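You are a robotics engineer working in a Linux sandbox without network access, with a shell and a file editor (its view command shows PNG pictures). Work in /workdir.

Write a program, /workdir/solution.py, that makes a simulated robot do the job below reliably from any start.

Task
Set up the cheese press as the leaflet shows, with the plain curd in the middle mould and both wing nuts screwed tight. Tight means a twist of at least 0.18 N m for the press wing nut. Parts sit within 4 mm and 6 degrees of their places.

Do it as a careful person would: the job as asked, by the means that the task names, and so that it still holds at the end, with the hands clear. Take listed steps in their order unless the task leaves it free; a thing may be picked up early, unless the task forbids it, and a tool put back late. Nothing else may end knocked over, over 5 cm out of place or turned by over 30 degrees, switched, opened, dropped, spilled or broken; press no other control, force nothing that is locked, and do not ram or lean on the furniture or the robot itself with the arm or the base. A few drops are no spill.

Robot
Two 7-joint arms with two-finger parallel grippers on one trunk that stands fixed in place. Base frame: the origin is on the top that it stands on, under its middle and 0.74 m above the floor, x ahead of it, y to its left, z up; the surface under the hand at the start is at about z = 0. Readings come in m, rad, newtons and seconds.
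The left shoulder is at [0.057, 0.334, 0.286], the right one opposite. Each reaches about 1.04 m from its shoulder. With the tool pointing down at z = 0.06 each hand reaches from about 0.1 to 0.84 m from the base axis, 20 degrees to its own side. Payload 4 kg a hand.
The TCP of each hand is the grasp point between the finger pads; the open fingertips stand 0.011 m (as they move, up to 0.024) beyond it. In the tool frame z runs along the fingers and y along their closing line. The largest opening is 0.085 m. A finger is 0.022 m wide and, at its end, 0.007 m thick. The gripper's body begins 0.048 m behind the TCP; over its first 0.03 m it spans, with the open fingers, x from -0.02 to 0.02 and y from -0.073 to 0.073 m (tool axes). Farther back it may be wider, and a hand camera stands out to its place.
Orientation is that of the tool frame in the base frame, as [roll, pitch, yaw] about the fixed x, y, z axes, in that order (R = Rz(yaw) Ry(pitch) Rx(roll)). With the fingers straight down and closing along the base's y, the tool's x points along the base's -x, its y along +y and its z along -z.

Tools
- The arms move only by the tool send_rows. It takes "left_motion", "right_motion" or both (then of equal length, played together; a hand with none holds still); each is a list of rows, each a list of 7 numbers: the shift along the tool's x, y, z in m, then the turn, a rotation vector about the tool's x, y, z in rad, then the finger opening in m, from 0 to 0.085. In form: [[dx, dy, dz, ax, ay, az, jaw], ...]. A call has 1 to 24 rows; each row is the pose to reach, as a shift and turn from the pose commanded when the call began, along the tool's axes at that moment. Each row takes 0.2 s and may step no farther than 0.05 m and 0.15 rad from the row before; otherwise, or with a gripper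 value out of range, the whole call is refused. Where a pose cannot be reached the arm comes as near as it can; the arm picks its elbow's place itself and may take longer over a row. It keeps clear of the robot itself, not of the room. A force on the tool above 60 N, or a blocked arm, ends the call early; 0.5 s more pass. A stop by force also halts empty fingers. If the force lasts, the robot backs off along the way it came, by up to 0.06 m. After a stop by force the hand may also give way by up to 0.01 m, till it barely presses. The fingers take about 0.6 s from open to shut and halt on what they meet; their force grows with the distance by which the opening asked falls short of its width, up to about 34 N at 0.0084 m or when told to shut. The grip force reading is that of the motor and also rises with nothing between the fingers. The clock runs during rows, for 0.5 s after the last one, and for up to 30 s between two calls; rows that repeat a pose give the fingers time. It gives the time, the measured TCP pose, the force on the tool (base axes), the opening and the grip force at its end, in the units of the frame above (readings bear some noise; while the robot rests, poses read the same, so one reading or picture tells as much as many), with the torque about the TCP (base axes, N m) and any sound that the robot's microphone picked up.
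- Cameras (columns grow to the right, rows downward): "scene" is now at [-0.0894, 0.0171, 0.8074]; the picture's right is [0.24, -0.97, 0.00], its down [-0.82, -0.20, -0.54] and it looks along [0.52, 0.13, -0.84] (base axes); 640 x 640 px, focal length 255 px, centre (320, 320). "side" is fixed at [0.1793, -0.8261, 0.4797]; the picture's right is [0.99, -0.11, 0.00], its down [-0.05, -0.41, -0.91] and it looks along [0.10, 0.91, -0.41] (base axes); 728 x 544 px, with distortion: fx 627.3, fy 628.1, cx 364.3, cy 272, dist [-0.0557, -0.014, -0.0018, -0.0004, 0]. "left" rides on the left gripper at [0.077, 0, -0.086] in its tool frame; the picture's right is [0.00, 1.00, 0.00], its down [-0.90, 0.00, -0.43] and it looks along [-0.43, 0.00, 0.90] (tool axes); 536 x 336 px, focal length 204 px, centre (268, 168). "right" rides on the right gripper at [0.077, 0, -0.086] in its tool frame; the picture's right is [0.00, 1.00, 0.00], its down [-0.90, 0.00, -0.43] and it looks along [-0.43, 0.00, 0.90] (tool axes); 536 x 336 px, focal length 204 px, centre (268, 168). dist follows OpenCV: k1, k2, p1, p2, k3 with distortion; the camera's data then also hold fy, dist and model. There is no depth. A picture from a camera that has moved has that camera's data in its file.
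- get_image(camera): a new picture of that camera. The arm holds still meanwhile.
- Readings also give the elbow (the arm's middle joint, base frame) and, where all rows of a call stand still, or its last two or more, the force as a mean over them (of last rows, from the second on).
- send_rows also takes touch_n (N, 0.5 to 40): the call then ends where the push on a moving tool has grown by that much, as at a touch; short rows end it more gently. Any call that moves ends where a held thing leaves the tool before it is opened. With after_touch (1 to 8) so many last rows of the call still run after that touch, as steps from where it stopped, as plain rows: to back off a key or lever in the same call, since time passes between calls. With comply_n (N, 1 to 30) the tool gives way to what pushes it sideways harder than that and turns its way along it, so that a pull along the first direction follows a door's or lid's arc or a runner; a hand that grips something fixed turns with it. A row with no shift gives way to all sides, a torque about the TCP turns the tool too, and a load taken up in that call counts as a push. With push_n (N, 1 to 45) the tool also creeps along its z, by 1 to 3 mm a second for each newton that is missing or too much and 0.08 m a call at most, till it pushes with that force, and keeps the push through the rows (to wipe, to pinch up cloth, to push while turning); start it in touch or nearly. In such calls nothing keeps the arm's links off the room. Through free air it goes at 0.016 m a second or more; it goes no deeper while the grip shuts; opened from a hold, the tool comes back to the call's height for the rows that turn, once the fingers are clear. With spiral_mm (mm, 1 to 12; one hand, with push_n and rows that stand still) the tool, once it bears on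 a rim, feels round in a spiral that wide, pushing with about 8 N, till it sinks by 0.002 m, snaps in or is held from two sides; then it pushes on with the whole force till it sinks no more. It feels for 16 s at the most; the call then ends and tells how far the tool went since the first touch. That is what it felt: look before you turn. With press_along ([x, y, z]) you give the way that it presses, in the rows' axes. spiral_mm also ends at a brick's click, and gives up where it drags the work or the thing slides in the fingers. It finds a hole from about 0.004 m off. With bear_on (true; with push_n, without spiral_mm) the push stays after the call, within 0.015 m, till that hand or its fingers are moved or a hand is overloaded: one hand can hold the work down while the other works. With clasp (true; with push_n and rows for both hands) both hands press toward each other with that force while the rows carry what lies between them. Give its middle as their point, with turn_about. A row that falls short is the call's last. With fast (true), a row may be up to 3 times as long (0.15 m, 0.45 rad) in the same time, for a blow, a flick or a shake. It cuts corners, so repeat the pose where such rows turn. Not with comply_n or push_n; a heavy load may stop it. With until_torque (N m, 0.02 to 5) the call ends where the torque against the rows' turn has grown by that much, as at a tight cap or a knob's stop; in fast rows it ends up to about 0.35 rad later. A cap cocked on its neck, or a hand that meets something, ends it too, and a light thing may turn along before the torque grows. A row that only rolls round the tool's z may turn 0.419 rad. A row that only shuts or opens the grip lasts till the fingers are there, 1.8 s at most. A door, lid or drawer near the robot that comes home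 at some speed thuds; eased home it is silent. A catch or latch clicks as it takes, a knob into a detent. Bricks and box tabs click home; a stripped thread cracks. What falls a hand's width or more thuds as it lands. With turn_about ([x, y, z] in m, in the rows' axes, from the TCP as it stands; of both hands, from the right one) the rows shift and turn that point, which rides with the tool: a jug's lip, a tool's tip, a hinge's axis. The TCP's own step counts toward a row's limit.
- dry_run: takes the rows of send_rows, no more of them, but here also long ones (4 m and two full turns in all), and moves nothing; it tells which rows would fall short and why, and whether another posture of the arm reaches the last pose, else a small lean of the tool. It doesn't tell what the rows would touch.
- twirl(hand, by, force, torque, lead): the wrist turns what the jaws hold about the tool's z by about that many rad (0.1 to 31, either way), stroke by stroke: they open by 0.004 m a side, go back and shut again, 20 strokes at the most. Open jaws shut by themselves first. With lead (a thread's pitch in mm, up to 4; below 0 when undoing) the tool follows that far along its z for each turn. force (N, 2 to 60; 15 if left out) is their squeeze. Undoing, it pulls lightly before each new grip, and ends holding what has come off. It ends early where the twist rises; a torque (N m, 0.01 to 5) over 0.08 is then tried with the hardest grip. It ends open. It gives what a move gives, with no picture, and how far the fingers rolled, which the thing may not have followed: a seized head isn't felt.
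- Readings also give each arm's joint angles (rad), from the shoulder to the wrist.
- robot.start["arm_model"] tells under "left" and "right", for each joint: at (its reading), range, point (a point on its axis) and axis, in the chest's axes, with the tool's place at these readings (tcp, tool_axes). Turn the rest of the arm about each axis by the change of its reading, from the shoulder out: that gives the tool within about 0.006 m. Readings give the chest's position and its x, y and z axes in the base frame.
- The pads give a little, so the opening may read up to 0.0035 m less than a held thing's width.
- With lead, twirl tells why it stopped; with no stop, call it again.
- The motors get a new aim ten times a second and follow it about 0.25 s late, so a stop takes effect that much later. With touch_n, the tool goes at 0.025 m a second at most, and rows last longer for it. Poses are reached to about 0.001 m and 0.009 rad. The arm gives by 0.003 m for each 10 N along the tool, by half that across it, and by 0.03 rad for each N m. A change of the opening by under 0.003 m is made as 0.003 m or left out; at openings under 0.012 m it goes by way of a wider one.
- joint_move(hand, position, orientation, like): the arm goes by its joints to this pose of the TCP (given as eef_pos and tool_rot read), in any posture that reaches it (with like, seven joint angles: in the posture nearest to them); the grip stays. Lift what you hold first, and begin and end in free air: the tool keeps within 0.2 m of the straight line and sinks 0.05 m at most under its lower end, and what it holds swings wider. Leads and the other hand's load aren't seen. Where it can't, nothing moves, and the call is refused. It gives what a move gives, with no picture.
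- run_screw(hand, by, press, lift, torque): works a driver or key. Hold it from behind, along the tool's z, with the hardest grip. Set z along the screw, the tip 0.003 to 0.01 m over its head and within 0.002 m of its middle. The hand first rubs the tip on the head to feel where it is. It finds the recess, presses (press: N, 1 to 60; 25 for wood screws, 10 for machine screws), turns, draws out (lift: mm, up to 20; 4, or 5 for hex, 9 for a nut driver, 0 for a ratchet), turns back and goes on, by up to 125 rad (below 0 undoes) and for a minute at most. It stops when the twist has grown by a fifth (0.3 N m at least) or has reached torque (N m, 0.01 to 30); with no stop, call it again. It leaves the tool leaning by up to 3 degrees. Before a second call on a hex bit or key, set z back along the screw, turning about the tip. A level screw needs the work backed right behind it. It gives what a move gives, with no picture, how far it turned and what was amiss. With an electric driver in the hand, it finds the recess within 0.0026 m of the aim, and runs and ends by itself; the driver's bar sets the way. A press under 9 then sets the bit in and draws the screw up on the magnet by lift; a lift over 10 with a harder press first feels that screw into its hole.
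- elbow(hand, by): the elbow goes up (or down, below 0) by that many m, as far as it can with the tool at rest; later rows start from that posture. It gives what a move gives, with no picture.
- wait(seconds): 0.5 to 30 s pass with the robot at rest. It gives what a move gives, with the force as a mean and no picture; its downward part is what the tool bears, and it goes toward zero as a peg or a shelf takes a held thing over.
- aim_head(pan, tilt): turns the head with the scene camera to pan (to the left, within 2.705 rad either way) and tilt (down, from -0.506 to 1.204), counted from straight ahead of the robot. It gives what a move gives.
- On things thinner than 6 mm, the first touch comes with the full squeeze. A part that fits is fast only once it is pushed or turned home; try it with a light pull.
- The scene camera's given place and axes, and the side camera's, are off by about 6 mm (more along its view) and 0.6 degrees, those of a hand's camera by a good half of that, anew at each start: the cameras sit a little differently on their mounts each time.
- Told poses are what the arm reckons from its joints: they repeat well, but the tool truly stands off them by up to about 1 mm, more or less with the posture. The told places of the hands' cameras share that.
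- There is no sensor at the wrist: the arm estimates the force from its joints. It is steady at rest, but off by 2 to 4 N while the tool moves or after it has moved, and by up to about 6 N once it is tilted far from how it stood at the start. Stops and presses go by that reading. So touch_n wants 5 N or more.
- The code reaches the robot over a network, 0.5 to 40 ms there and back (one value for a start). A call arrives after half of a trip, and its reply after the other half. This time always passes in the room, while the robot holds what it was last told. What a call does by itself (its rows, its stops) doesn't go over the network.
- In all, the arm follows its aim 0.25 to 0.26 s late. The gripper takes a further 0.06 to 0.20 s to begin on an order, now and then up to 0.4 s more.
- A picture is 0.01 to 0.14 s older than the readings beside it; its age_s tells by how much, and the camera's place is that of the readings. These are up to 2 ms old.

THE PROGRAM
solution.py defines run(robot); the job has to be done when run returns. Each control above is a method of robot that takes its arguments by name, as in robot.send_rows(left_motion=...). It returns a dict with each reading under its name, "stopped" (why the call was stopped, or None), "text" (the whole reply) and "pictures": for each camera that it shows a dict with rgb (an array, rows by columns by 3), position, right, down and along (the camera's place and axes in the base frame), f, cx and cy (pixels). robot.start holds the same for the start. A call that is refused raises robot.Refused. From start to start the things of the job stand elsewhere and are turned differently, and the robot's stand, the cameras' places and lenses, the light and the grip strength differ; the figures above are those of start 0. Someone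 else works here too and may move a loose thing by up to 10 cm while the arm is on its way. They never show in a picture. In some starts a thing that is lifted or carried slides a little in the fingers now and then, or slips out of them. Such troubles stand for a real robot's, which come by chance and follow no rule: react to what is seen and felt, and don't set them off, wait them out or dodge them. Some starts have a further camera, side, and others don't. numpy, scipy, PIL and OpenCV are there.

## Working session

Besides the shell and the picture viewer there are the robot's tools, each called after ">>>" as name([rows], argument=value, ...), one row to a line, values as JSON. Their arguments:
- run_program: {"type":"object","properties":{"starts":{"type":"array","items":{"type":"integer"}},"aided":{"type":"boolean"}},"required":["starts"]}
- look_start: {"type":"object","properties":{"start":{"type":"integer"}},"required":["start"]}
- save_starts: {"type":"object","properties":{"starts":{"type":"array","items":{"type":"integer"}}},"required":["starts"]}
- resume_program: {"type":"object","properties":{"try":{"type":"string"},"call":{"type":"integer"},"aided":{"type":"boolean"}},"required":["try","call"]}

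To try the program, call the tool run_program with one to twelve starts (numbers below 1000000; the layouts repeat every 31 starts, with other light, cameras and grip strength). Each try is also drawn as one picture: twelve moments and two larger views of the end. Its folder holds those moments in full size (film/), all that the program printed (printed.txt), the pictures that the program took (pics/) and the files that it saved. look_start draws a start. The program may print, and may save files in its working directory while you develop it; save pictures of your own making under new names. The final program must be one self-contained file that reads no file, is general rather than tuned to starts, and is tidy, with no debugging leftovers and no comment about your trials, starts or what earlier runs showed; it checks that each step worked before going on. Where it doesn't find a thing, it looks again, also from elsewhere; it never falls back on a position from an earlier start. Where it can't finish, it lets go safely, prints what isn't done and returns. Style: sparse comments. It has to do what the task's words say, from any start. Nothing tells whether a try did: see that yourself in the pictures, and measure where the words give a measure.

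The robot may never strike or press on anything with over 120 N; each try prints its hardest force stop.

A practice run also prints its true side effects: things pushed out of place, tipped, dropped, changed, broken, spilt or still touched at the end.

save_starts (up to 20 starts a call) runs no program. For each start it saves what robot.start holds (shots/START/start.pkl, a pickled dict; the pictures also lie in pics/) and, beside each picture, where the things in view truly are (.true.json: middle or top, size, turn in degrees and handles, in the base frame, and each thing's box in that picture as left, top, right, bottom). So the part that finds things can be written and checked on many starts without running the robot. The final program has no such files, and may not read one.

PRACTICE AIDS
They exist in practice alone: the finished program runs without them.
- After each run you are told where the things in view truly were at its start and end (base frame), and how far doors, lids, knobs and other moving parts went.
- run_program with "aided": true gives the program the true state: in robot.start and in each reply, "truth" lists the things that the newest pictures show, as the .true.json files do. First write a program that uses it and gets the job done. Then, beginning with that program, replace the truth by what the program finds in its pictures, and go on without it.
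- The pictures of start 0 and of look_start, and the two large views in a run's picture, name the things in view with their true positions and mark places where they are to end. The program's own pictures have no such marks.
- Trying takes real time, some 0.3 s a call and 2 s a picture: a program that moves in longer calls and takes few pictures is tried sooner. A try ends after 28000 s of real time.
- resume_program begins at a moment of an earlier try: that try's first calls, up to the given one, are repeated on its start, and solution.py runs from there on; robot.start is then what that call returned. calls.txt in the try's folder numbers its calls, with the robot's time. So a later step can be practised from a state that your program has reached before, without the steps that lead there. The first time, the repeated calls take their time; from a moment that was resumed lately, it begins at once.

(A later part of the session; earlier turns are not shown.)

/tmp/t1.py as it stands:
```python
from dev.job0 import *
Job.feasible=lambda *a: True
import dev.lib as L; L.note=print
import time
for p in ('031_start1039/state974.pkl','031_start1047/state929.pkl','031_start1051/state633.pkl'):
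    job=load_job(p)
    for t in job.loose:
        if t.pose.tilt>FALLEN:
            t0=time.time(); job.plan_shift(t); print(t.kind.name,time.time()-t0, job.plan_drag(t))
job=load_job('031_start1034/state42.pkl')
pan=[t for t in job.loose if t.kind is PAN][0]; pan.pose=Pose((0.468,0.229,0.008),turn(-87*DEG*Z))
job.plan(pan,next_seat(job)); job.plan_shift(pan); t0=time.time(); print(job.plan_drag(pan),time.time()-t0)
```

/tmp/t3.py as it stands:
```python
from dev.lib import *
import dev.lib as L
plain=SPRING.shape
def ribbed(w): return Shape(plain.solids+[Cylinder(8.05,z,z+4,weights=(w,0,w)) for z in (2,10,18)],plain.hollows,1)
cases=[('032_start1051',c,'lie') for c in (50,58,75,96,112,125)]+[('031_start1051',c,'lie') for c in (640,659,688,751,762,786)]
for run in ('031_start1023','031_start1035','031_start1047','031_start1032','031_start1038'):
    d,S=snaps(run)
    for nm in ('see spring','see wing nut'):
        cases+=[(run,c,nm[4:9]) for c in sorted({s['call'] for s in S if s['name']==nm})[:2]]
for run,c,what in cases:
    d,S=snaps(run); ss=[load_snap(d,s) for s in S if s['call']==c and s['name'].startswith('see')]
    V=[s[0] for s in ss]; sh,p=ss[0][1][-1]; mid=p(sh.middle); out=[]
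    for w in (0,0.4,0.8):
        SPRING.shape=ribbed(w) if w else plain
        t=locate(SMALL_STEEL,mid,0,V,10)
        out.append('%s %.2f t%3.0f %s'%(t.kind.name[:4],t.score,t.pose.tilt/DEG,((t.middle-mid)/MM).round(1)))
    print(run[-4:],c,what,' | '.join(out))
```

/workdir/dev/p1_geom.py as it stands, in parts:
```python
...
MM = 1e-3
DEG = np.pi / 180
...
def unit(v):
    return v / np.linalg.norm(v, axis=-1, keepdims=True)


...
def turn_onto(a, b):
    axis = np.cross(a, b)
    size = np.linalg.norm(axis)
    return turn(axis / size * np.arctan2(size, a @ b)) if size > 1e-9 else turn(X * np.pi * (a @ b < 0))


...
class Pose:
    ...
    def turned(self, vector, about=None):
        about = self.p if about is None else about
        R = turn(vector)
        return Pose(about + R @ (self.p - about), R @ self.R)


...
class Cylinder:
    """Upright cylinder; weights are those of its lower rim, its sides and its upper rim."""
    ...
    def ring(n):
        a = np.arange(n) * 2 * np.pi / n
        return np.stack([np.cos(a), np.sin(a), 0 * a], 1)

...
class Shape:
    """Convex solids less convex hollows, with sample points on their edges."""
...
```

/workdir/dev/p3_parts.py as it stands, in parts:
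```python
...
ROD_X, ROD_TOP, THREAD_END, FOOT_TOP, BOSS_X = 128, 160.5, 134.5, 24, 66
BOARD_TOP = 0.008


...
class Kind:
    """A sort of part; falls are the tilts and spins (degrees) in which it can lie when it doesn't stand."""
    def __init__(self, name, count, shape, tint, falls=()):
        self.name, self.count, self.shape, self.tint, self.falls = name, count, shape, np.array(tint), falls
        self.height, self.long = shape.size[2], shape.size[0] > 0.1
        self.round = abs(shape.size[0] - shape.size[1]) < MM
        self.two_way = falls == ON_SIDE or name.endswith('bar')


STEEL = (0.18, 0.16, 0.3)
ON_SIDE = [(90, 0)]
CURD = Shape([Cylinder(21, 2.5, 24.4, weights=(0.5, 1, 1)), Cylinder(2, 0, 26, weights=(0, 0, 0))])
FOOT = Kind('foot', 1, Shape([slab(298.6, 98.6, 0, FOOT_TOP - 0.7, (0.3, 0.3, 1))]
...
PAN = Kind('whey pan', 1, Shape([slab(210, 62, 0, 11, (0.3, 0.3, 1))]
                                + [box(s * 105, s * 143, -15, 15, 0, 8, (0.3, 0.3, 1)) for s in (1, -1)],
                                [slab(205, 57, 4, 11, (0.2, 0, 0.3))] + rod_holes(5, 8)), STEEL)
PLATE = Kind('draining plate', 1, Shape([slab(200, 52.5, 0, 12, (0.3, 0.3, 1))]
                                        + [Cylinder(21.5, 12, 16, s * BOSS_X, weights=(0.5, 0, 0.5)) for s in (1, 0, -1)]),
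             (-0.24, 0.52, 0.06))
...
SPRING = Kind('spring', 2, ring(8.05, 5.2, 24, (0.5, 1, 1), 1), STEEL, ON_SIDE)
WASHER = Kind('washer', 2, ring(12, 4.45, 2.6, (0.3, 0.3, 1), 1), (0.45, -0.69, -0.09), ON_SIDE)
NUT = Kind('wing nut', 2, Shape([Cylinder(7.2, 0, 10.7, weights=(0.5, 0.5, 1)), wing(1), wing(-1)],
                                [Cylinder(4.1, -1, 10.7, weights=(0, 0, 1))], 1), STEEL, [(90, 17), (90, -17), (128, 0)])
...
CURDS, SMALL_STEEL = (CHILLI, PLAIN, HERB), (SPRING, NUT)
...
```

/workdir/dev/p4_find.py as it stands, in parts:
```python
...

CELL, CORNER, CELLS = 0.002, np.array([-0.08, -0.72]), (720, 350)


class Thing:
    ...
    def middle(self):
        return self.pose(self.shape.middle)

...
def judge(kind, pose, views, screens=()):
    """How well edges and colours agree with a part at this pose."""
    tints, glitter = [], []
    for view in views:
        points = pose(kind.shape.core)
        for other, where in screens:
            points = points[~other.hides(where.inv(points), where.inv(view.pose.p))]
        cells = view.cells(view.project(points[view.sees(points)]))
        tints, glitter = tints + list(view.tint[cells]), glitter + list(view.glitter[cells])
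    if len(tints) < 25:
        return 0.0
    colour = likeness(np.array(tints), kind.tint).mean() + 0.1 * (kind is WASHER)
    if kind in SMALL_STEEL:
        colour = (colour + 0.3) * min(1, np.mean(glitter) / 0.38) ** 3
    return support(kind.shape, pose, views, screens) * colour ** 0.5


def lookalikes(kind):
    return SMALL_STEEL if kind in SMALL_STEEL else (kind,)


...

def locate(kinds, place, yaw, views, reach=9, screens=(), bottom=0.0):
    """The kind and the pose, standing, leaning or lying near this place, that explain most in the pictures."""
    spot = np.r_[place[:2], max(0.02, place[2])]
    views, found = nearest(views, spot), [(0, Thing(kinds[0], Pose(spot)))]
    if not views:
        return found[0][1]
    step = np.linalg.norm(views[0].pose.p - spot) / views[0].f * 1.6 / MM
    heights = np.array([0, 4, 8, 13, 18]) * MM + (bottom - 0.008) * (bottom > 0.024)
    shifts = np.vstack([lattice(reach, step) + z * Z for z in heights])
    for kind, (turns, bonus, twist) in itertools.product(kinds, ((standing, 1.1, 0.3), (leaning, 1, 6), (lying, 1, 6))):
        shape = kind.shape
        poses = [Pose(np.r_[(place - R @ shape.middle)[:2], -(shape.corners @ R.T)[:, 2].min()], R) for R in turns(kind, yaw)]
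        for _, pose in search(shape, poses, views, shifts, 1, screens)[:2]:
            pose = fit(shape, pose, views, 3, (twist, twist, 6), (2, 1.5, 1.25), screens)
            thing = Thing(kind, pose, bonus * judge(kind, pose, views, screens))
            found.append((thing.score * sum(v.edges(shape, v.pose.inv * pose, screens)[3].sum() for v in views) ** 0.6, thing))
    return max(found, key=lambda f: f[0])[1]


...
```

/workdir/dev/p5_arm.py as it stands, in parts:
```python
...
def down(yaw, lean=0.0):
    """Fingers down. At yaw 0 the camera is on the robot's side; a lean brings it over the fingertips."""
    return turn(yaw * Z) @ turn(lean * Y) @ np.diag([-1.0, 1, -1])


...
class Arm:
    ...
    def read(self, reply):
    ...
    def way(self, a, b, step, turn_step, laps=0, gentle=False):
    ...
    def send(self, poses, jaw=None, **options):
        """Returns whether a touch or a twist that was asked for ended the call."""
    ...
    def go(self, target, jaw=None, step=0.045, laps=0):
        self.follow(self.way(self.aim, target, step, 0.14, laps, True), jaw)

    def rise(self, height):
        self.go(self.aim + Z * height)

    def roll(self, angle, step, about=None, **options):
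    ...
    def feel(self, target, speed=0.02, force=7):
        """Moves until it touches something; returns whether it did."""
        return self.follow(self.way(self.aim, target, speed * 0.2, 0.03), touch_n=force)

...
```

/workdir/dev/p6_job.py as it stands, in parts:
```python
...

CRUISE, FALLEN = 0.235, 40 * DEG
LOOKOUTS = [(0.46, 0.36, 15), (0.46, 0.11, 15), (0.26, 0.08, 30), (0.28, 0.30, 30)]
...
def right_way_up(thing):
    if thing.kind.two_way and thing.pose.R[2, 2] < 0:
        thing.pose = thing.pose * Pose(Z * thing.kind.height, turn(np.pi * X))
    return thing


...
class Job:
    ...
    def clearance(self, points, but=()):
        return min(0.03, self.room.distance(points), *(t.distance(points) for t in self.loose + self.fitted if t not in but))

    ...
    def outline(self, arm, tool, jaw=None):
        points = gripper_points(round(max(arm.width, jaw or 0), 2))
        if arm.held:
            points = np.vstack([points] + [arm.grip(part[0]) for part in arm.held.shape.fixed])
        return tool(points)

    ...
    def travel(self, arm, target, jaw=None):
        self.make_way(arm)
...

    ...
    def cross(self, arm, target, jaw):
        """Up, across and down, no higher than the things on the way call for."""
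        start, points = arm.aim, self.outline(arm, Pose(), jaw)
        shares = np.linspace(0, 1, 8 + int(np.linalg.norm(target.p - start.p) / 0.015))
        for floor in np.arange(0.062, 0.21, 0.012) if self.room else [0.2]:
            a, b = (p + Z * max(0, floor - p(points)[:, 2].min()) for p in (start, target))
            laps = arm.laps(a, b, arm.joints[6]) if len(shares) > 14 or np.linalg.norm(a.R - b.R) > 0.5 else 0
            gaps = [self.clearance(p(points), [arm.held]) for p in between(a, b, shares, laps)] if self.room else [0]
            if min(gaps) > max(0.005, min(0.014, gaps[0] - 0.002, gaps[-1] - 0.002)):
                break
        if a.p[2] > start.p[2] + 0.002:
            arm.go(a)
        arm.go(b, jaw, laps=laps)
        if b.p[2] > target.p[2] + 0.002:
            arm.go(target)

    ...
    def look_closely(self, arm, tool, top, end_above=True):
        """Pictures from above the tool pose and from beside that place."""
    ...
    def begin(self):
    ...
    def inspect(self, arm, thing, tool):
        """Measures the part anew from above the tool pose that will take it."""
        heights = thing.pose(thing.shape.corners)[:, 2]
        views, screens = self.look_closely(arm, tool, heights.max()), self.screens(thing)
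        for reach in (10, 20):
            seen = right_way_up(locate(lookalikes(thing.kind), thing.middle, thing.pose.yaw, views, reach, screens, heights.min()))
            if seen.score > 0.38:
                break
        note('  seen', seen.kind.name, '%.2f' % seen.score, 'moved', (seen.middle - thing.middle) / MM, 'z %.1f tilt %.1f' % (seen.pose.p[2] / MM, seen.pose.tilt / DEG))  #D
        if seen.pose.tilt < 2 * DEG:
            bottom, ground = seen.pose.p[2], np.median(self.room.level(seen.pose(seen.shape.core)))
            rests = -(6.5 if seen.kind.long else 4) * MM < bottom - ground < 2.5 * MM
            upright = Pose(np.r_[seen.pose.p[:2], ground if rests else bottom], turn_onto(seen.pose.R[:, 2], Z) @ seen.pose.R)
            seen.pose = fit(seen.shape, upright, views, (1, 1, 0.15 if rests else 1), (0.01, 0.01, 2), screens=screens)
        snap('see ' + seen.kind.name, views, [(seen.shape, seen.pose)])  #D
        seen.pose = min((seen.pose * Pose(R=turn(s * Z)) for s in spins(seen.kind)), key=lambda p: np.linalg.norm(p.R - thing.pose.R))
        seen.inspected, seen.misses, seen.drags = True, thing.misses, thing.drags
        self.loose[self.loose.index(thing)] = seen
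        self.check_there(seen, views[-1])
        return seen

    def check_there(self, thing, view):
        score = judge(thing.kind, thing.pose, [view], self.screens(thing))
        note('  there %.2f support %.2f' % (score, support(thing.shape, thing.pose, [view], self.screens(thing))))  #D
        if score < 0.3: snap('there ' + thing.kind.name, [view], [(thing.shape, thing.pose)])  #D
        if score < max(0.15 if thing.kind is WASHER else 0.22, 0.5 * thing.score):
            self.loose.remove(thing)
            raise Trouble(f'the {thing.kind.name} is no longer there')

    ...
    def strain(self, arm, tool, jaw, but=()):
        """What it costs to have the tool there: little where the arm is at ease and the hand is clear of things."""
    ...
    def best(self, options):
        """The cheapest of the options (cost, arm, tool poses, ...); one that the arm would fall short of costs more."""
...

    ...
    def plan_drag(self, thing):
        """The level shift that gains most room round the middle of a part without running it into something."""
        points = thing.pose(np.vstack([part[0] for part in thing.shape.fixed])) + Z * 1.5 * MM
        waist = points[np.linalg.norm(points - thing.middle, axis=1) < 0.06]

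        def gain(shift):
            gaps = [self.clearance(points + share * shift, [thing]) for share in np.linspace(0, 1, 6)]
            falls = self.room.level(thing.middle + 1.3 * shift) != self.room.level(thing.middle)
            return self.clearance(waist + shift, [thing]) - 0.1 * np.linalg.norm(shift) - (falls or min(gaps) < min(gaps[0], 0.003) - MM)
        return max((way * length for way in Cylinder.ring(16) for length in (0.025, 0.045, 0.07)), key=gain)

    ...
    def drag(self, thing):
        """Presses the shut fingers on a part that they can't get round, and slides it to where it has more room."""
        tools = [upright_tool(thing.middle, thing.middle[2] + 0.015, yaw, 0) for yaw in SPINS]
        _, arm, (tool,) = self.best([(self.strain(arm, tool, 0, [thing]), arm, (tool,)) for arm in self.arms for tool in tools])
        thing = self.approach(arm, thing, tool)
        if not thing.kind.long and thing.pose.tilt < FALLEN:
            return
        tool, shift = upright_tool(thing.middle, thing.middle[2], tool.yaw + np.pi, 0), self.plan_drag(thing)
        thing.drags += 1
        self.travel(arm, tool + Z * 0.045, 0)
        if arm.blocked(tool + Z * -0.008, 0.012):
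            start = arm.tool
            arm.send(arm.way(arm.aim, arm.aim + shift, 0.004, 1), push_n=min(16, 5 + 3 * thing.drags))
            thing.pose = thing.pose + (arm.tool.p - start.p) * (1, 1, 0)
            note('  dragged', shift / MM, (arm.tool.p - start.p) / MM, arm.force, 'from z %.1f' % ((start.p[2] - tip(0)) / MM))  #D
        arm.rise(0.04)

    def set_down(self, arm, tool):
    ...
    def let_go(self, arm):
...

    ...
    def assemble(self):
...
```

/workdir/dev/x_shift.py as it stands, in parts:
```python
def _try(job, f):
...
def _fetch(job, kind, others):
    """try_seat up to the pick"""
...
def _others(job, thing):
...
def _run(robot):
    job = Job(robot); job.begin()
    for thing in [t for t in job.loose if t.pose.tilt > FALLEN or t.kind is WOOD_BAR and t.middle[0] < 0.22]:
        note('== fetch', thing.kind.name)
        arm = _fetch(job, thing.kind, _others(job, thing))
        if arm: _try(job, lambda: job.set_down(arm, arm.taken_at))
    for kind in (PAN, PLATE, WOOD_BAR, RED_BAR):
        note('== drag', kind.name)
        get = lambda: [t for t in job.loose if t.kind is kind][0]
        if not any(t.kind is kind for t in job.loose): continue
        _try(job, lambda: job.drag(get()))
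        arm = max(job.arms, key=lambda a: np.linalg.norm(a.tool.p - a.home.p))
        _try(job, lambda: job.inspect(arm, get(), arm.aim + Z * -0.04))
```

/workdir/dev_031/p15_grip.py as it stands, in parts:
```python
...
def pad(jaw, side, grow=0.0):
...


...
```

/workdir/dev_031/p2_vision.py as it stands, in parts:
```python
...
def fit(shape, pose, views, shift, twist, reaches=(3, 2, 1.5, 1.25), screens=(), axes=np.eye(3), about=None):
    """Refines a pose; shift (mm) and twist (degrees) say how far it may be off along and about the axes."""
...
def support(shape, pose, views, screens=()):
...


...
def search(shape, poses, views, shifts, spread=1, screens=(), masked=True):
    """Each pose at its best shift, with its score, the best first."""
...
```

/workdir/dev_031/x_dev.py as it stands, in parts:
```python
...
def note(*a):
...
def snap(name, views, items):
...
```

```bash
cd /workdir && cat > /tmp/e3.py <<'E'
from dev.ed import ed
ed('p3_parts.py','''        self.two_way = falls == ON_SIDE or name.endswith('bar')
''','''        self.two_way = falls == ON_SIDE or name.endswith('bar')

    def looks(self, pose):
        """The shape to match with pictures: a spring that lies shows its coils rather than its outline."""
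        return COILS if self is SPRING and pose.tilt > FALLEN else self.shape
''')
ed('p3_parts.py','''WASHER = Kind(''','''COILS = Shape(SPRING.shape.solids + [Cylinder(8.05, z, z + 4, weights=(0.8, 0, 0.8)) for z in (2, 10, 18)], SPRING.shape.hollows, 1)
WASHER = Kind(''')
ed('p3_parts.py','BOARD_TOP = 0.008\n','BOARD_TOP, FALLEN = 0.008, 40 * DEG\n')
ed('p6_job.py','CRUISE, FALLEN = 0.235, 40 * DEG','CRUISE = 0.235')
ed('p4_find.py','return support(kind.shape, pose, views, screens) * colour ** 0.5','return support(kind.looks(pose), pose, views, screens) * colour ** 0.5')
ed('p4_find.py','''        for _, pose in search(shape, poses, views, shifts, 1, screens)[:2]:
            pose = fit(shape, pose,''','''        for _, pose in search(kind.looks(poses[0]), poses, views, shifts, 1, screens)[:2] if poses else ():
            pose = fit(shape, pose,''')
ed('p4_find.py','(leaning, 1, 6)','(leaning, 0.93, 6)')
E
./py /tmp/e3.py; sed -i 's/for w in (0,0.4,0.8):/for w in (10,20):/; /SPRING.shape=ribbed/d; s/V,10)/V,w)/' /tmp/t3.py; ./py /tmp/t3.py
```

```text
1051 50 lie spri 0.38 t 95 [ 1.7 -1.3 -6.9] | spri 0.38 t 96 [ 2.2 -1.1 -6.8]
1051 58 lie spri 0.48 t 90 [-0.5  0.4 -1.4] | spri 0.47 t 90 [-0.6 -0.  -1.4]
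1051 75 lie spri 0.43 t 94 [ 0.4 -0.4  0.7] | spri 0.43 t 94 [ 0.5 -0.4  0.9]
1051 96 lie spri 0.37 t 87 [0.3 0.3 0.5] | spri 0.38 t 87 [0.4 0.4 0.6]
1051 112 lie spri 0.37 t 89 [ 0.2 -0.1 -7.1] | spri 0.37 t 90 [ 0.1 -0.8 -6. ]
1051 125 lie spri 0.41 t 89 [ 0.8  3.9 -5.5] | spri 0.42 t 90 [ 0.7  4.5 -5. ]
1051 640 lie spri 0.38 t 93 [ 3.1 -1.3 -4.7] | spri 0.38 t 93 [ 3.1 -1.3 -4.7]
1051 659 lie spri 0.37 t 90 [-0.1 -0.7 -0.6] | spri 0.37 t 91 [0.8 0.6 1.5]
1051 688 lie spri 0.31 t  0 [ 0.7 -1.8 -5.5] | spri 0.32 t  0 [ 0.9 -2.  -4.6]
1051 751 lie spri 0.35 t 84 [ 3.   3.3 -1.4] | spri 0.36 t 85 [ 3.   3.2 -1.7]
1051 762 lie spri 0.42 t 92 [ 0.4 -0.5  0.1] | spri 0.39 t 90 [ 0.6 -0.8  1.3]
1051 786 lie spri 0.35 t  0 [-1.  -0.4  1. ] | spri 0.37 t  0 [-0.3  0.   0.4]
1023 770 sprin spri 0.70 t  0 [ 0.1 -0.2 -1.1] | spri 0.67 t  0 [-0.   0.   0.1]
1023 809 sprin spri 0.65 t  0 [-0.2 -0.4 -2. ] | spri 0.65 t  0 [-0.2 -0.7 -2.5]
1023 1004 wing  wing 0.37 t  0 [-0.5  1.4  0. ] | wing 0.37 t  0 [ 1.  -1.3 -1.7]
1023 1055 wing  wing 0.46 t  0 [-0.1  0.  -0.6] | wing 0.48 t  0 [-0.  -0.2 -0.2]
1035 579 sprin spri 0.16 t  0 [-0.2  3.6 -1.1] | spri 0.17 t  0 [-0.3  3.4 -1.5]
1035 590 sprin spri 0.45 t  0 [-0.1  0.2  0.7] | spri 0.45 t  0 [-0.1  0.4  0.8]
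1035 811 wing  wing 0.51 t  0 [-0.5  0.1 -0.9] | wing 0.49 t  0 [-0.2  0.  -0.7]
1035 857 wing  wing 0.51 t  0 [-0.1  0.2 -0.9] | wing 0.52 t  0 [-0.1  0.2 -0.8]
1047 620 sprin spri 0.69 t  0 [ 0.1 -0.1 -0.8] | spri 0.70 t  0 [ 0.2 -0.2 -0.8]
1047 660 sprin spri 0.57 t  0 [-0.  -0.3 -1.1] | spri 0.57 t  0 [ 0.1 -0.6 -2. ]
1047 897 wing  wing 0.51 t  0 [-0.2  0.  -0.1] | wing 0.51 t  0 [ 0.  -0.   0.1]
1047 936 wing  wing 0.38 t 88 [ 0.   0.1 -0.1] | wing 0.36 t 88 [ 0.1  0.  -0.1]
1032 586 sprin spri 0.64 t  0 [ 0.1 -0.1 -1.8] | spri 0.65 t  0 [ 0.  -0.2 -1.8]
1032 597 sprin spri 0.55 t  0 [ 0.7 -0.7 -1.5] | spri 0.55 t  0 [ 0.4 -0.2 -2.3]
1032 794 wing  wing 0.56 t  0 [ 0.1 -0.   0.4] | wing 0.55 t  0 [ 0.  -0.   0.3]
1032 832 wing  wing 0.55 t  0 [-0.1  0.1 -0.4] | wing 0.55 t  0 [-0.1  0.1 -0.3]
1038 550 sprin spri 0.70 t  0 [ 0.2 -0.2 -1.9] | spri 0.69 t  0 [ 0.1 -0.3 -1.6]
1038 590 sprin spri 0.55 t  0 [0.  0.3 1.1] | spri 0.57 t  0 [-0.  -0.1  1.1]
1038 757 wing  wing 0.51 t  0 [-0.1 -0.1  1.1] | wing 0.51 t  0 [-0.2 -0.1  0.6]
1038 774 wing  wing 0.39 t  0 [ 1.9 -0.9 -1.2] | wing 0.40 t  0 [ 1.4 -1.4 -0.9]
```

```bash
cd /workdir && cat > /tmp/e4.py <<'E'
from dev.ed import ed
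ed('p4_find.py','''def locate(kinds, place, yaw, views, reach=9, screens=(), bottom=0.0):''','''def locate(kinds, place, yaw, views, reach=9, screens=(), heights=HEIGHTS):''')
ed('p4_find.py','''    heights = np.array([0, 4, 8, 13, 18]) * MM + (bottom - 0.008) * (bottom > 0.024)
''','')
ed('p4_find.py','''(720, 350)
''','''(720, 350)
HEIGHTS = np.array([0, 4, 8, 13, 18]) * MM
''')
s=open('/workdir/dev/p6_job.py').read()
a=s.index('        heights = thing.pose(thing.shape.corners)[:, 2]\n'); b=s.index("        snap('see ' + seen.kind.name")
s=s[:a]+'''        bottom, top = np.sort(thing.pose(thing.shape.corners)[:, 2])[[0, -1]]
        views, screens = self.look_closely(arm, tool, top), self.screens(thing)
        floor = 0 if thing.kind.long else self.room.level(thing.middle + 0.025 * Cylinder.ring(8)).min()
        heights = HEIGHTS + bottom - 0.008 if bottom > 0.024 else HEIGHTS[HEIGHTS > floor - MM]
        for reach in (10, 20):
            seen = right_way_up(locate(lookalikes(thing.kind), thing.middle, thing.pose.yaw, views, reach, screens, heights))
            if seen.score > 0.38:
                break
        note('  seen', seen.kind.name, '%.2f' % seen.score, 'moved', (seen.middle - thing.middle) / MM, 'z %.1f tilt %.1f' % (seen.pose.p[2] / MM, seen.pose.tilt / DEG))  #D
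        self.bring_to_rest(seen, views, screens)
'''+s[b:]
s=s.replace('''    def check_there(self, thing, view):''','''    def bring_to_rest(self, thing, views, screens):
        """Refines the pose of a part that is level or has fallen, knowing what it rests on."""
        pose, level = thing.pose, thing.pose.tilt < 2 * DEG
        if level or pose.tilt > FALLEN:
            pose = Pose(pose.p, turn_onto(pose.R[:, 2], Z) @ pose.R) if level else pose
            gap = pose(thing.shape.corners)[:, 2].min() - np.median(self.room.level(pose(thing.shape.core)))
            rests = -(6.5 if thing.kind.long else 4) * MM < gap < (2.5 if level else 4) * MM
            thing.pose = fit(thing.shape, pose + Z * -gap * rests, views, (1, 1, 0.15 if rests else 1),
                             (0.01, 0.01, 2) if level else 1.5, screens=screens)

    def check_there(self, thing, view):''')
open('/workdir/dev/p6_job.py','w').write(s)
ed('p6_job.py','''        return max((way * length for way in Cylinder.ring(16) for length in (0.025, 0.045, 0.07)), key=gain)''',
'''        return max((way * length for way in Cylinder.ring(16) for length in (0.025, 0.045, 0.07)[:3 if thing.kind.long else 1]), key=gain)''')
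ed('p6_job.py','''            arm.send(arm.way(arm.aim, arm.aim + shift, 0.004, 1), push_n=min(16, 5 + 3 * thing.drags))
''','''            with contextlib.suppress(Short):
                arm.send(arm.way(arm.aim, arm.aim + shift, 0.004, 1), push_n=min(16, 5 + 3 * thing.drags) if thing.kind.long else 5)
''')
ed('p6_job.py','''        if score < max(0.15 if thing.kind is WASHER else 0.22, 0.5 * thing.score):''','''        if score < (max(0.15, 0.4 * thing.score) if thing.kind in (WASHER, *SMALL_STEEL) else max(0.22, 0.5 * thing.score)):''')
ed('p5_arm.py','''        self.go(self.aim + Z * height)
''','''        """Goes up; where the robot itself or the arm's length is in the way, by a step toward the middle of the table."""
        top = self.aim.p[2] + height
        for _ in range(2):
            with contextlib.suppress(Short):
                return self.go(self.aim + Z * (top - self.aim.p[2]))
            self.feel(self.aim + 0.045 * unit((0.42 * X - self.aim.p) * (1, 0.5, 0)))
        self.go(self.aim + Z * (top - self.aim.p[2]))
''')
ed('p6_job.py','''        if a.p[2] > start.p[2] + 0.002:
            arm.go(a)
''','''        if a.p[2] > start.p[2] + 0.002:
            arm.rise(a.p[2] - start.p[2])
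''')
ed('x_shift.py','''    job = Job(robot); job.begin()
''','''    job = Job(robot); job.begin()
    global STEPS
    STEPS = STEPS[:2]; job.tighten = lambda: None; job.assemble()
''')
s=open('/workdir/dev/x_shift.py').read()
s=s[:s.index("    for kind in (PAN, PLATE")]+'''    done = []
    for kind in TOPPLE:
        cand = [t for t in job.loose if t.kind is kind and t.pose.tilt < FALLEN and t not in done]
        if not cand: continue
        thing = max(cand, key=lambda t: t.middle[0]); others = _others(job, thing); note('== topple', kind.name)
        arm = _fetch(job, kind, others)
        if not arm: continue
        thing = arm.held
        spots = [p for p in job.room.spots if job.clearance(p + Z * 0.01 + Cylinder.ring(8) * 0.045, [thing]) > 0.029]
        rng = np.random.default_rng(int(job.foot.pose.p[0] * 1e6)); best = []
        for spot in spots[:14]:
            for yaw in rng.uniform(0, 2 * np.pi, 4):
                tool = Pose(spot + Z * 0.06, down(yaw, 62 * DEG))
                low = np.vstack([(tool * arm.grip)(kind.shape.corners), tool(pad(arm.width, 1).corners)])[:, 2].min()
                tool = tool + Z * (spot[2] - low + 0.001)
                best.append((job.strain(arm, tool + Z * 0.004, arm.width + 0.012, [thing]), tool))
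        tool = min(best, key=lambda b: b[0])[1]
        def drop():
            job.travel(arm, tool + Z * 0.03); arm.go(tool + Z * (0.004 if kind is SPRING else 0.012))
            if kind is not SPRING: arm.go(arm.aim.turned(20 * DEG * arm.aim.R[:, 1]) + Z * 0.035)
            job.let_go(arm); arm.rise(0.06)
        _try(job, drop)
        job.loose.remove(thing); note('== fetch toppled', kind.name)
        arm = _fetch(job, kind, others)
        if arm:
            done.append(arm.held); _try(job, lambda: job.set_down(arm, arm.taken_at))
TOPPLE = [SPRING, NUT]
'''
open('/workdir/dev/x_shift.py','w').write(s)
E
./py /tmp/e4.py && ./mk dev/x_dev.py dev/x_shift.py && ./py /tmp/t1.py
```

```text
1843 solution.py
  shift cost 14.2 ('left', array([-2., -5.,  8.]), '15', array([ 0.41, -0.25,  0.03]), '55')
wing nut 1.2478594779968262 [-0.03  0.    0.  ]
  shift cost 23.4 ('right', array([ 0., -1.,  9.]), '35', array([0.41, 0.34, 0.03]), '54')
wing nut 0.8800280094146729 [-0.03  0.    0.  ]
  shift cost 8.5 ('left', array([ 0.,  4., 15.]), '15', array([0.4 , 0.16, 0.03]), '68')
spring 1.1386985778808594 [-0.03  0.    0.  ]
  plan left cost 58.2 lean 15 [0.47 0.21 0.03] [0.74 1.99 0.42 1.3 ]
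  shift cost inf None
[0.02 0.01 0.  ] 0.5983586311340332
```

>>> run_program(starts=[1039,1047,1051,1023,1042,1030,1034], aided=true)

```text
start 1039: the program ran to its end; ended at 572 s after 349 calls; force stops 0; side effects: none; picture: runs/033_start1039/film.png
truly, at the start (base frame, m): cheese press foot middle [0.38, 0.0, 0.088], turned -90.0 degrees; whey pan middle [0.496, 0.373, 0.014], turned -89.0 degrees; draining plate middle [0.405, 0.29, 0.016], turned -90.0 degrees; cheese mould middle [0.493, -0.155, 0.03], turned 81.0 degrees; chilli curd middle [0.415, -0.295, 0.021], turned -90.0 degrees; cheese follower middle [0.335, -0.21, 0.024], turned -90.0 degrees; cheese mould middle [0.495, -0.295, 0.03], turned -90.0 degrees; plain curd middle [0.403, -0.384, 0.021], turned -8.0 degrees; cheese follower middle [0.323, -0.335, 0.024], turned 176.0 degrees; cheese mould middle [0.495, -0.38, 0.03], turned -90.0 degrees; herb curd middle [0.415, -0.21, 0.021], turned -90.0 degrees; cheese follower middle [0.308, -0.409, 0.024], turned -34.0 degrees; wooden press bar middle [0.312, 0.27, 0.025], turned -90.0 degrees; red press bar middle [0.252, 0.27, 0.022], turned -90.0 degrees; press spring middle [0.178, 0.054, 0.012], turned 11.0 degrees; brass press washer middle [0.255, -0.196, 0.017], turned -90.0 degrees
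truly, at the end (base frame, m): cheese press foot middle [0.38, 0.0, 0.088], turned -90.0 degrees; whey pan middle [0.381, 0.0, 0.038], turned -90.0 degrees; draining plate middle [0.381, 0.0, 0.044], turned -90.0 degrees; cheese mould middle [0.493, -0.155, 0.03], turned 81.0 degrees; chilli curd middle [0.415, -0.295, 0.021], turned -90.0 degrees; cheese follower middle [0.335, -0.21, 0.024], turned -90.0 degrees; cheese mould middle [0.495, -0.295, 0.03], turned -90.0 degrees; plain curd middle [0.403, -0.384, 0.021], turned -8.0 degrees; cheese follower middle [0.323, -0.335, 0.024], turned 176.0 degrees; cheese mould middle [0.495, -0.38, 0.03], turned -90.0 degrees; herb curd middle [0.415, -0.21, 0.021], turned -90.0 degrees; cheese follower middle [0.308, -0.409, 0.024], turned -34.0 degrees; wooden press bar middle [0.312, 0.27, 0.025], turned -90.0 degrees; red press bar middle [0.252, 0.27, 0.022], turned -90.0 degrees; press spring middle [0.177, 0.054, 0.012], turned 10.0 degrees; brass press washer middle [0.255, -0.196, 0.017], turned -90.0 degrees
wing nut fetched after 1
spring fetched after 0
spring fetched after 2
wing nut fetched after 0
wing nut fetched after 3

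start 1047: the program ran to its end; ended at 653 s after 416 calls; force stops 0; side effects: none; picture: runs/033_start1047/film.png
truly, at the start (base frame, m): cheese press foot middle [0.38, 0.1, 0.088], turned -90.0 degrees; whey pan middle [0.495, 0.375, 0.014], turned -90.0 degrees; draining plate middle [0.405, 0.39, 0.016], turned -90.0 degrees; cheese mould middle [0.491, -0.072, 0.03], turned -97.0 degrees; chilli curd middle [0.371, -0.262, 0.021], turned -158.0 degrees; cheese follower middle [0.497, 0.016, 0.024], turned 8.0 degrees; cheese mould middle [0.486, -0.204, 0.03], turned -162.0 degrees; plain curd middle [0.394, -0.337, 0.019], turned -92.0 degrees; cheese follower middle [0.33, -0.337, 0.022], turned -71.0 degrees; cheese mould middle [0.526, -0.333, 0.027], turned 136.0 degrees; herb curd middle [0.4, -0.105, 0.021], turned -125.0 degrees; cheese follower middle [0.128, -0.145, 0.016], turned 154.0 degrees; wooden press bar middle [0.312, 0.37, 0.025], turned -90.0 degrees; red press bar middle [0.252, 0.37, 0.022], turned -90.0 degrees; press spring middle [0.151, 0.076, 0.012], turned 78.0 degrees; brass press washer middle [0.255, -0.096, 0.017], turned -90.0 degrees
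truly, at the end (base frame, m): cheese press foot middle [0.38, 0.1, 0.088], turned -90.0 degrees; whey pan middle [0.38, 0.101, 0.038], turned -90.0 degrees; draining plate middle [0.38, 0.102, 0.044], turned -90.0 degrees; cheese mould middle [0.491, -0.072, 0.03], turned -97.0 degrees; chilli curd middle [0.371, -0.262, 0.021], turned -158.0 degrees; cheese follower middle [0.497, 0.016, 0.024], turned 8.0 degrees; cheese mould middle [0.486, -0.204, 0.03], turned -162.0 degrees; plain curd middle [0.394, -0.337, 0.019], turned -92.0 degrees; cheese follower middle [0.33, -0.337, 0.022], turned -71.0 degrees; cheese mould middle [0.526, -0.333, 0.027], turned 136.0 degrees; herb curd middle [0.4, -0.105, 0.021], turned -125.0 degrees; cheese follower middle [0.128, -0.145, 0.016], turned 154.0 degrees; wooden press bar middle [0.312, 0.37, 0.025], turned -90.0 degrees; red press bar middle [0.252, 0.37, 0.022], turned -90.0 degrees; press spring middle [0.15, 0.074, 0.012], turned 65.0 degrees; brass press washer middle [0.255, -0.096, 0.017], turned -90.0 degrees
wing nut NOT fetched
spring fetched after 0
spring fetched after 1
wing nut fetched after 0
wing nut fetched after 1

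start 1051: the program ran to its end; ended at 950 s after 546 calls; force stops 0; side effects: none; picture: runs/033_start1051/film.png
truly, at the start (base frame, m): cheese press foot middle [0.38, -0.05, 0.088], turned -90.0 degrees; whey pan middle [0.495, 0.225, 0.014], turned -90.0 degrees; draining plate middle [0.405, 0.24, 0.016], turned -90.0 degrees; cheese mould middle [0.5, -0.243, 0.03], turned -90.0 degrees; chilli curd middle [0.387, -0.354, 0.021], turned 120.0 degrees; cheese follower middle [0.351, -0.271, 0.024], turned 0.0 degrees; cheese mould middle [0.495, -0.345, 0.03], turned -90.0 degrees; plain curd middle [0.401, -0.484, 0.02], turned 94.0 degrees; cheese follower middle [0.172, -0.343, 0.016], turned 27.0 degrees; cheese mould middle [0.495, -0.43, 0.03], turned -90.0 degrees; herb curd middle [0.415, -0.26, 0.021], turned -90.0 degrees; cheese follower middle [0.335, -0.43, 0.024], turned -90.0 degrees; wooden press bar middle [0.312, 0.22, 0.025], turned -90.0 degrees; red press bar middle [0.252, 0.22, 0.022], turned -90.0 degrees; press spring middle [0.204, -0.029, 0.008], turned 89.0 degrees; brass press washer middle [0.255, -0.246, 0.017], turned -90.0 degrees
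truly, at the end (base frame, m): cheese press foot middle [0.38, -0.05, 0.088], turned -90.0 degrees; whey pan middle [0.379, -0.051, 0.038], turned -90.0 degrees; draining plate middle [0.38, -0.051, 0.044], turned -90.0 degrees; cheese mould middle [0.5, -0.243, 0.03], turned -90.0 degrees; chilli curd middle [0.387, -0.354, 0.021], turned 120.0 degrees; cheese follower middle [0.351, -0.271, 0.024], turned 0.0 degrees; cheese mould middle [0.495, -0.345, 0.03], turned -90.0 degrees; plain curd middle [0.401, -0.484, 0.019], turned 94.0 degrees; cheese follower middle [0.172, -0.343, 0.016], turned 27.0 degrees; cheese mould middle [0.492, -0.426, 0.03], turned -85.0 degrees; herb curd middle [0.415, -0.26, 0.021], turned -90.0 degrees; cheese follower middle [0.335, -0.43, 0.024], turned -90.0 degrees; wooden press bar middle [0.312, 0.22, 0.025], turned -90.0 degrees; red press bar middle [0.252, 0.22, 0.022], turned -90.0 degrees; press spring middle [0.475, 0.25, 0.02], turned -32.0 degrees; brass press washer middle [0.255, -0.246, 0.017], turned -90.0 degrees
wing nut NOT fetched
spring fetched after 0
spring fetched after 1
wing nut NOT fetched

start 1023: the program ran to its end; ended at 873 s after 623 calls; force stops 0; side effects: none; picture: runs/033_start1023/film.png
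truly, at the start (base frame, m): cheese press foot middle [0.38, 0.1, 0.088], turned -90.0 degrees; whey pan middle [0.495, 0.375, 0.014], turned -90.0 degrees; draining plate middle [0.365, 0.468, 0.016], turned 106.0 degrees; cheese mould middle [0.434, -0.1, 0.03], turned 43.0 degrees; chilli curd middle [0.415, -0.195, 0.021], turned -90.0 degrees; cheese follower middle [0.335, -0.11, 0.024], turned -90.0 degrees; cheese mould middle [0.495, -0.195, 0.03], turned -90.0 degrees; plain curd middle [0.407, -0.338, 0.018], turned -106.0 degrees; cheese follower middle [0.18, -0.035, 0.016], turned -32.0 degrees; cheese mould middle [0.488, -0.29, 0.03], turned -17.0 degrees; herb curd middle [0.498, 0.06, 0.021], turned -129.0 degrees; cheese follower middle [0.318, -0.272, 0.024], turned 141.0 degrees; wooden press bar middle [0.181, 0.334, 0.007], turned 80.0 degrees; red press bar middle [0.252, 0.37, 0.022], turned -90.0 degrees; press spring middle [0.209, 0.032, 0.012], turned 117.0 degrees; brass press washer middle [0.255, -0.096, 0.017], turned -90.0 degrees
truly, at the end (base frame, m): cheese press foot middle [0.38, 0.1, 0.088], turned -90.0 degrees; whey pan middle [0.38, 0.1, 0.038], turned -90.0 degrees; draining plate middle [0.381, 0.1, 0.044], turned -90.0 degrees; cheese mould middle [0.434, -0.1, 0.03], turned 43.0 degrees; chilli curd middle [0.415, -0.195, 0.021], turned -90.0 degrees; cheese follower middle [0.335, -0.11, 0.024], turned -90.0 degrees; cheese mould middle [0.495, -0.195, 0.03], turned -90.0 degrees; plain curd middle [0.407, -0.338, 0.018], turned -106.0 degrees; cheese follower middle [0.18, -0.035, 0.016], turned -32.0 degrees; cheese mould middle [0.488, -0.29, 0.03], turned -17.0 degrees; herb curd middle [0.498, 0.06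, 0.021], turned -129.0 degrees; cheese follower middle [0.318, -0.272, 0.024], turned 141.0 degrees; wooden press bar middle [0.473, 0.3, 0.015], turned 90.0 degrees; red press bar middle [0.252, 0.37, 0.022], turned -90.0 degrees; press spring middle [0.209, 0.032, 0.012], turned 117.0 degrees; brass press washer middle [0.255, -0.096, 0.017], turned -90.0 degrees
wooden bar fetched after 1
spring fetched after 0
spring fetched after 1
wing nut fetched after 0
wing nut NOT fetched

start 1042: the program ran to its end; ended at 648 s after 392 calls; force stops 0; side effects: none; picture: runs/033_start1042/film.png
truly, at the start (base frame, m): cheese press foot middle [0.33, 0.0, 0.088], turned -90.0 degrees; whey pan middle [0.445, 0.275, 0.014], turned -90.0 degrees; draining plate middle [0.355, 0.29, 0.016], turned -90.0 degrees; cheese mould middle [0.439, -0.171, 0.03], turned -134.0 degrees; chilli curd middle [0.365, -0.295, 0.021], turned -90.0 degrees; cheese follower middle [0.36, -0.223, 0.024], turned 68.0 degrees; cheese mould middle [0.445, -0.295, 0.03], turned -90.0 degrees; plain curd middle [0.295, -0.416, 0.021], turned 124.0 degrees; cheese follower middle [0.085, -0.238, 0.016], turned 32.0 degrees; cheese mould middle [0.469, -0.4, 0.03], turned 40.0 degrees; herb curd middle [0.439, -0.038, 0.021], turned -78.0 degrees; cheese follower middle [0.097, -0.156, 0.016], turned 134.0 degrees; wooden press bar middle [0.141, 0.301, 0.007], turned -89.0 degrees; red press bar middle [0.202, 0.27, 0.022], turned -90.0 degrees; press spring middle [0.199, -0.073, 0.02], turned 130.0 degrees; brass press washer middle [0.205, -0.196, 0.017], turned -90.0 degrees
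truly, at the end (base frame, m): cheese press foot middle [0.33, 0.0, 0.088], turned -90.0 degrees; whey pan middle [0.329, 0.0, 0.038], turned -90.0 degrees; draining plate middle [0.329, 0.001, 0.044], turned -90.0 degrees; cheese mould middle [0.439, -0.171, 0.03], turned -134.0 degrees; chilli curd middle [0.365, -0.295, 0.021], turned -90.0 degrees; cheese follower middle [0.36, -0.223, 0.024], turned 68.0 degrees; cheese mould middle [0.445, -0.295, 0.03], turned -90.0 degrees; plain curd middle [0.295, -0.416, 0.021], turned 124.0 degrees; cheese follower middle [0.085, -0.238, 0.016], turned 32.0 degrees; cheese mould middle [0.469, -0.4, 0.03], turned 40.0 degrees; herb curd middle [0.439, -0.038, 0.021], turned -78.0 degrees; cheese follower middle [0.097, -0.156, 0.016], turned 134.0 degrees; wooden press bar middle [0.422, 0.248, 0.015], turned -90.0 degrees; red press bar middle [0.202, 0.27, 0.022], turned -90.0 degrees; press spring middle [0.199, -0.073, 0.02], turned 132.0 degrees; brass press washer middle [0.205, -0.196, 0.017], turned -90.0 degrees
wooden bar fetched after 1
spring fetched after 0
spring fetched after 1
wing nut fetched after 0
wing nut fetched after 3

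start 1030: the program ran to its end; ended at 778 s after 474 calls; force stops 0; side effects: none; picture: runs/033_start1030/film.png
truly, at the start (base frame, m): cheese press foot middle [0.38, 0.0, 0.088], turned -90.0 degrees; whey pan middle [0.494, 0.343, 0.014], turned 91.0 degrees; draining plate middle [0.405, 0.29, 0.016], turned -90.0 degrees; cheese mould middle [0.485, -0.154, 0.03], turned 112.0 degrees; chilli curd middle [0.423, -0.279, 0.021], turned 7.0 degrees; cheese follower middle [0.335, -0.21, 0.024], turned -90.0 degrees; cheese mould middle [0.511, -0.263, 0.03], turned -142.0 degrees; plain curd middle [0.311, -0.439, 0.018], turned -120.0 degrees; cheese follower middle [0.341, -0.338, 0.024], turned 175.0 degrees; cheese mould middle [0.532, -0.347, 0.03], turned 1.0 degrees; herb curd middle [0.415, -0.21, 0.021], turned -90.0 degrees; cheese follower middle [0.128, -0.138, 0.016], turned 10.0 degrees; wooden press bar middle [0.197, 0.25, 0.007], turned -87.0 degrees; red press bar middle [0.252, 0.27, 0.022], turned -90.0 degrees; press spring middle [0.202, 0.009, 0.012], turned 72.0 degrees; brass press washer middle [0.255, -0.196, 0.017], turned -90.0 degrees
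truly, at the end (base frame, m): cheese press foot middle [0.38, 0.0, 0.088], turned -90.0 degrees; whey pan middle [0.38, -0.001, 0.038], turned 90.0 degrees; draining plate middle [0.381, 0.0, 0.044], turned -90.0 degrees; cheese mould middle [0.485, -0.154, 0.03], turned 112.0 degrees; chilli curd middle [0.423, -0.279, 0.021], turned 7.0 degrees; cheese follower middle [0.335, -0.21, 0.024], turned -90.0 degrees; cheese mould middle [0.511, -0.263, 0.03], turned -142.0 degrees; plain curd middle [0.311, -0.439, 0.018], turned -120.0 degrees; cheese follower middle [0.341, -0.338, 0.024], turned 175.0 degrees; cheese mould middle [0.473, -0.352, 0.03], turned 46.0 degrees; herb curd middle [0.415, -0.21, 0.021], turned -90.0 degrees; cheese follower middle [0.128, -0.138, 0.016], turned 10.0 degrees; wooden press bar middle [0.171, 0.251, 0.007], turned -90.0 degrees; red press bar middle [0.252, 0.27, 0.022], turned -90.0 degrees; press spring middle [0.202, 0.009, 0.012], turned 72.0 degrees; brass press washer middle [0.255, -0.196, 0.017], turned -90.0 degrees
wooden bar fetched after 1
wing nut NOT fetched
spring fetched after 0
spring fetched after 1
wing nut fetched after 0
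wing nut fetched after 1

start 1034: the program ran to its end; ended at 665 s after 441 calls; force stops 0; side effects: none; picture: runs/033_start1034/film.png
truly, at the start (base frame, m): cheese press foot middle [0.38, 0.0, 0.088], turned -90.0 degrees; whey pan middle [0.495, 0.275, 0.014], turned -90.0 degrees; draining plate middle [0.405, 0.29, 0.016], turned -90.0 degrees; cheese mould middle [0.495, -0.21, 0.03], turned -90.0 degrees; chilli curd middle [0.415, -0.295, 0.021], turned -90.0 degrees; cheese follower middle [0.491, -0.108, 0.024], turned -31.0 degrees; cheese mould middle [0.514, -0.3, 0.03], turned 86.0 degrees; plain curd middle [0.415, -0.38, 0.021], turned -90.0 degrees; cheese follower middle [0.164, -0.13, 0.016], turned 119.0 degrees; cheese mould middle [0.495, -0.38, 0.03], turned -90.0 degrees; herb curd middle [0.415, -0.21, 0.021], turned -90.0 degrees; cheese follower middle [0.33, -0.239, 0.024], turned 149.0 degrees; wooden press bar middle [0.312, 0.27, 0.025], turned -90.0 degrees; red press bar middle [0.252, 0.27, 0.022], turned -90.0 degrees; press spring middle [0.205, 0.012, 0.012], turned 85.0 degrees; brass press washer middle [0.255, -0.196, 0.017], turned -90.0 degrees
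truly, at the end (base frame, m): cheese press foot middle [0.38, 0.0, 0.088], turned -90.0 degrees; whey pan middle [0.38, 0.0, 0.038], turned -90.0 degrees; draining plate middle [0.38, -0.001, 0.044], turned -91.0 degrees; cheese mould middle [0.495, -0.21, 0.03], turned -90.0 degrees; chilli curd middle [0.415, -0.295, 0.021], turned -90.0 degrees; cheese follower middle [0.491, -0.108, 0.024], turned -31.0 degrees; cheese mould middle [0.514, -0.3, 0.03], turned 86.0 degrees; plain curd middle [0.415, -0.38, 0.021], turned -90.0 degrees; cheese follower middle [0.164, -0.13, 0.016], turned 119.0 degrees; cheese mould middle [0.495, -0.38, 0.03], turned -90.0 degrees; herb curd middle [0.415, -0.21, 0.021], turned -90.0 degrees; cheese follower middle [0.33, -0.239, 0.024], turned 149.0 degrees; wooden press bar middle [0.312, 0.27, 0.025], turned -90.0 degrees; red press bar middle [0.252, 0.27, 0.022], turned -90.0 degrees; press spring middle [0.205, 0.012, 0.012], turned 85.0 degrees; brass press washer middle [0.255, -0.196, 0.017], turned -90.0 degrees
spring fetched after 0
spring NOT fetched
wing nut NOT fetched
```

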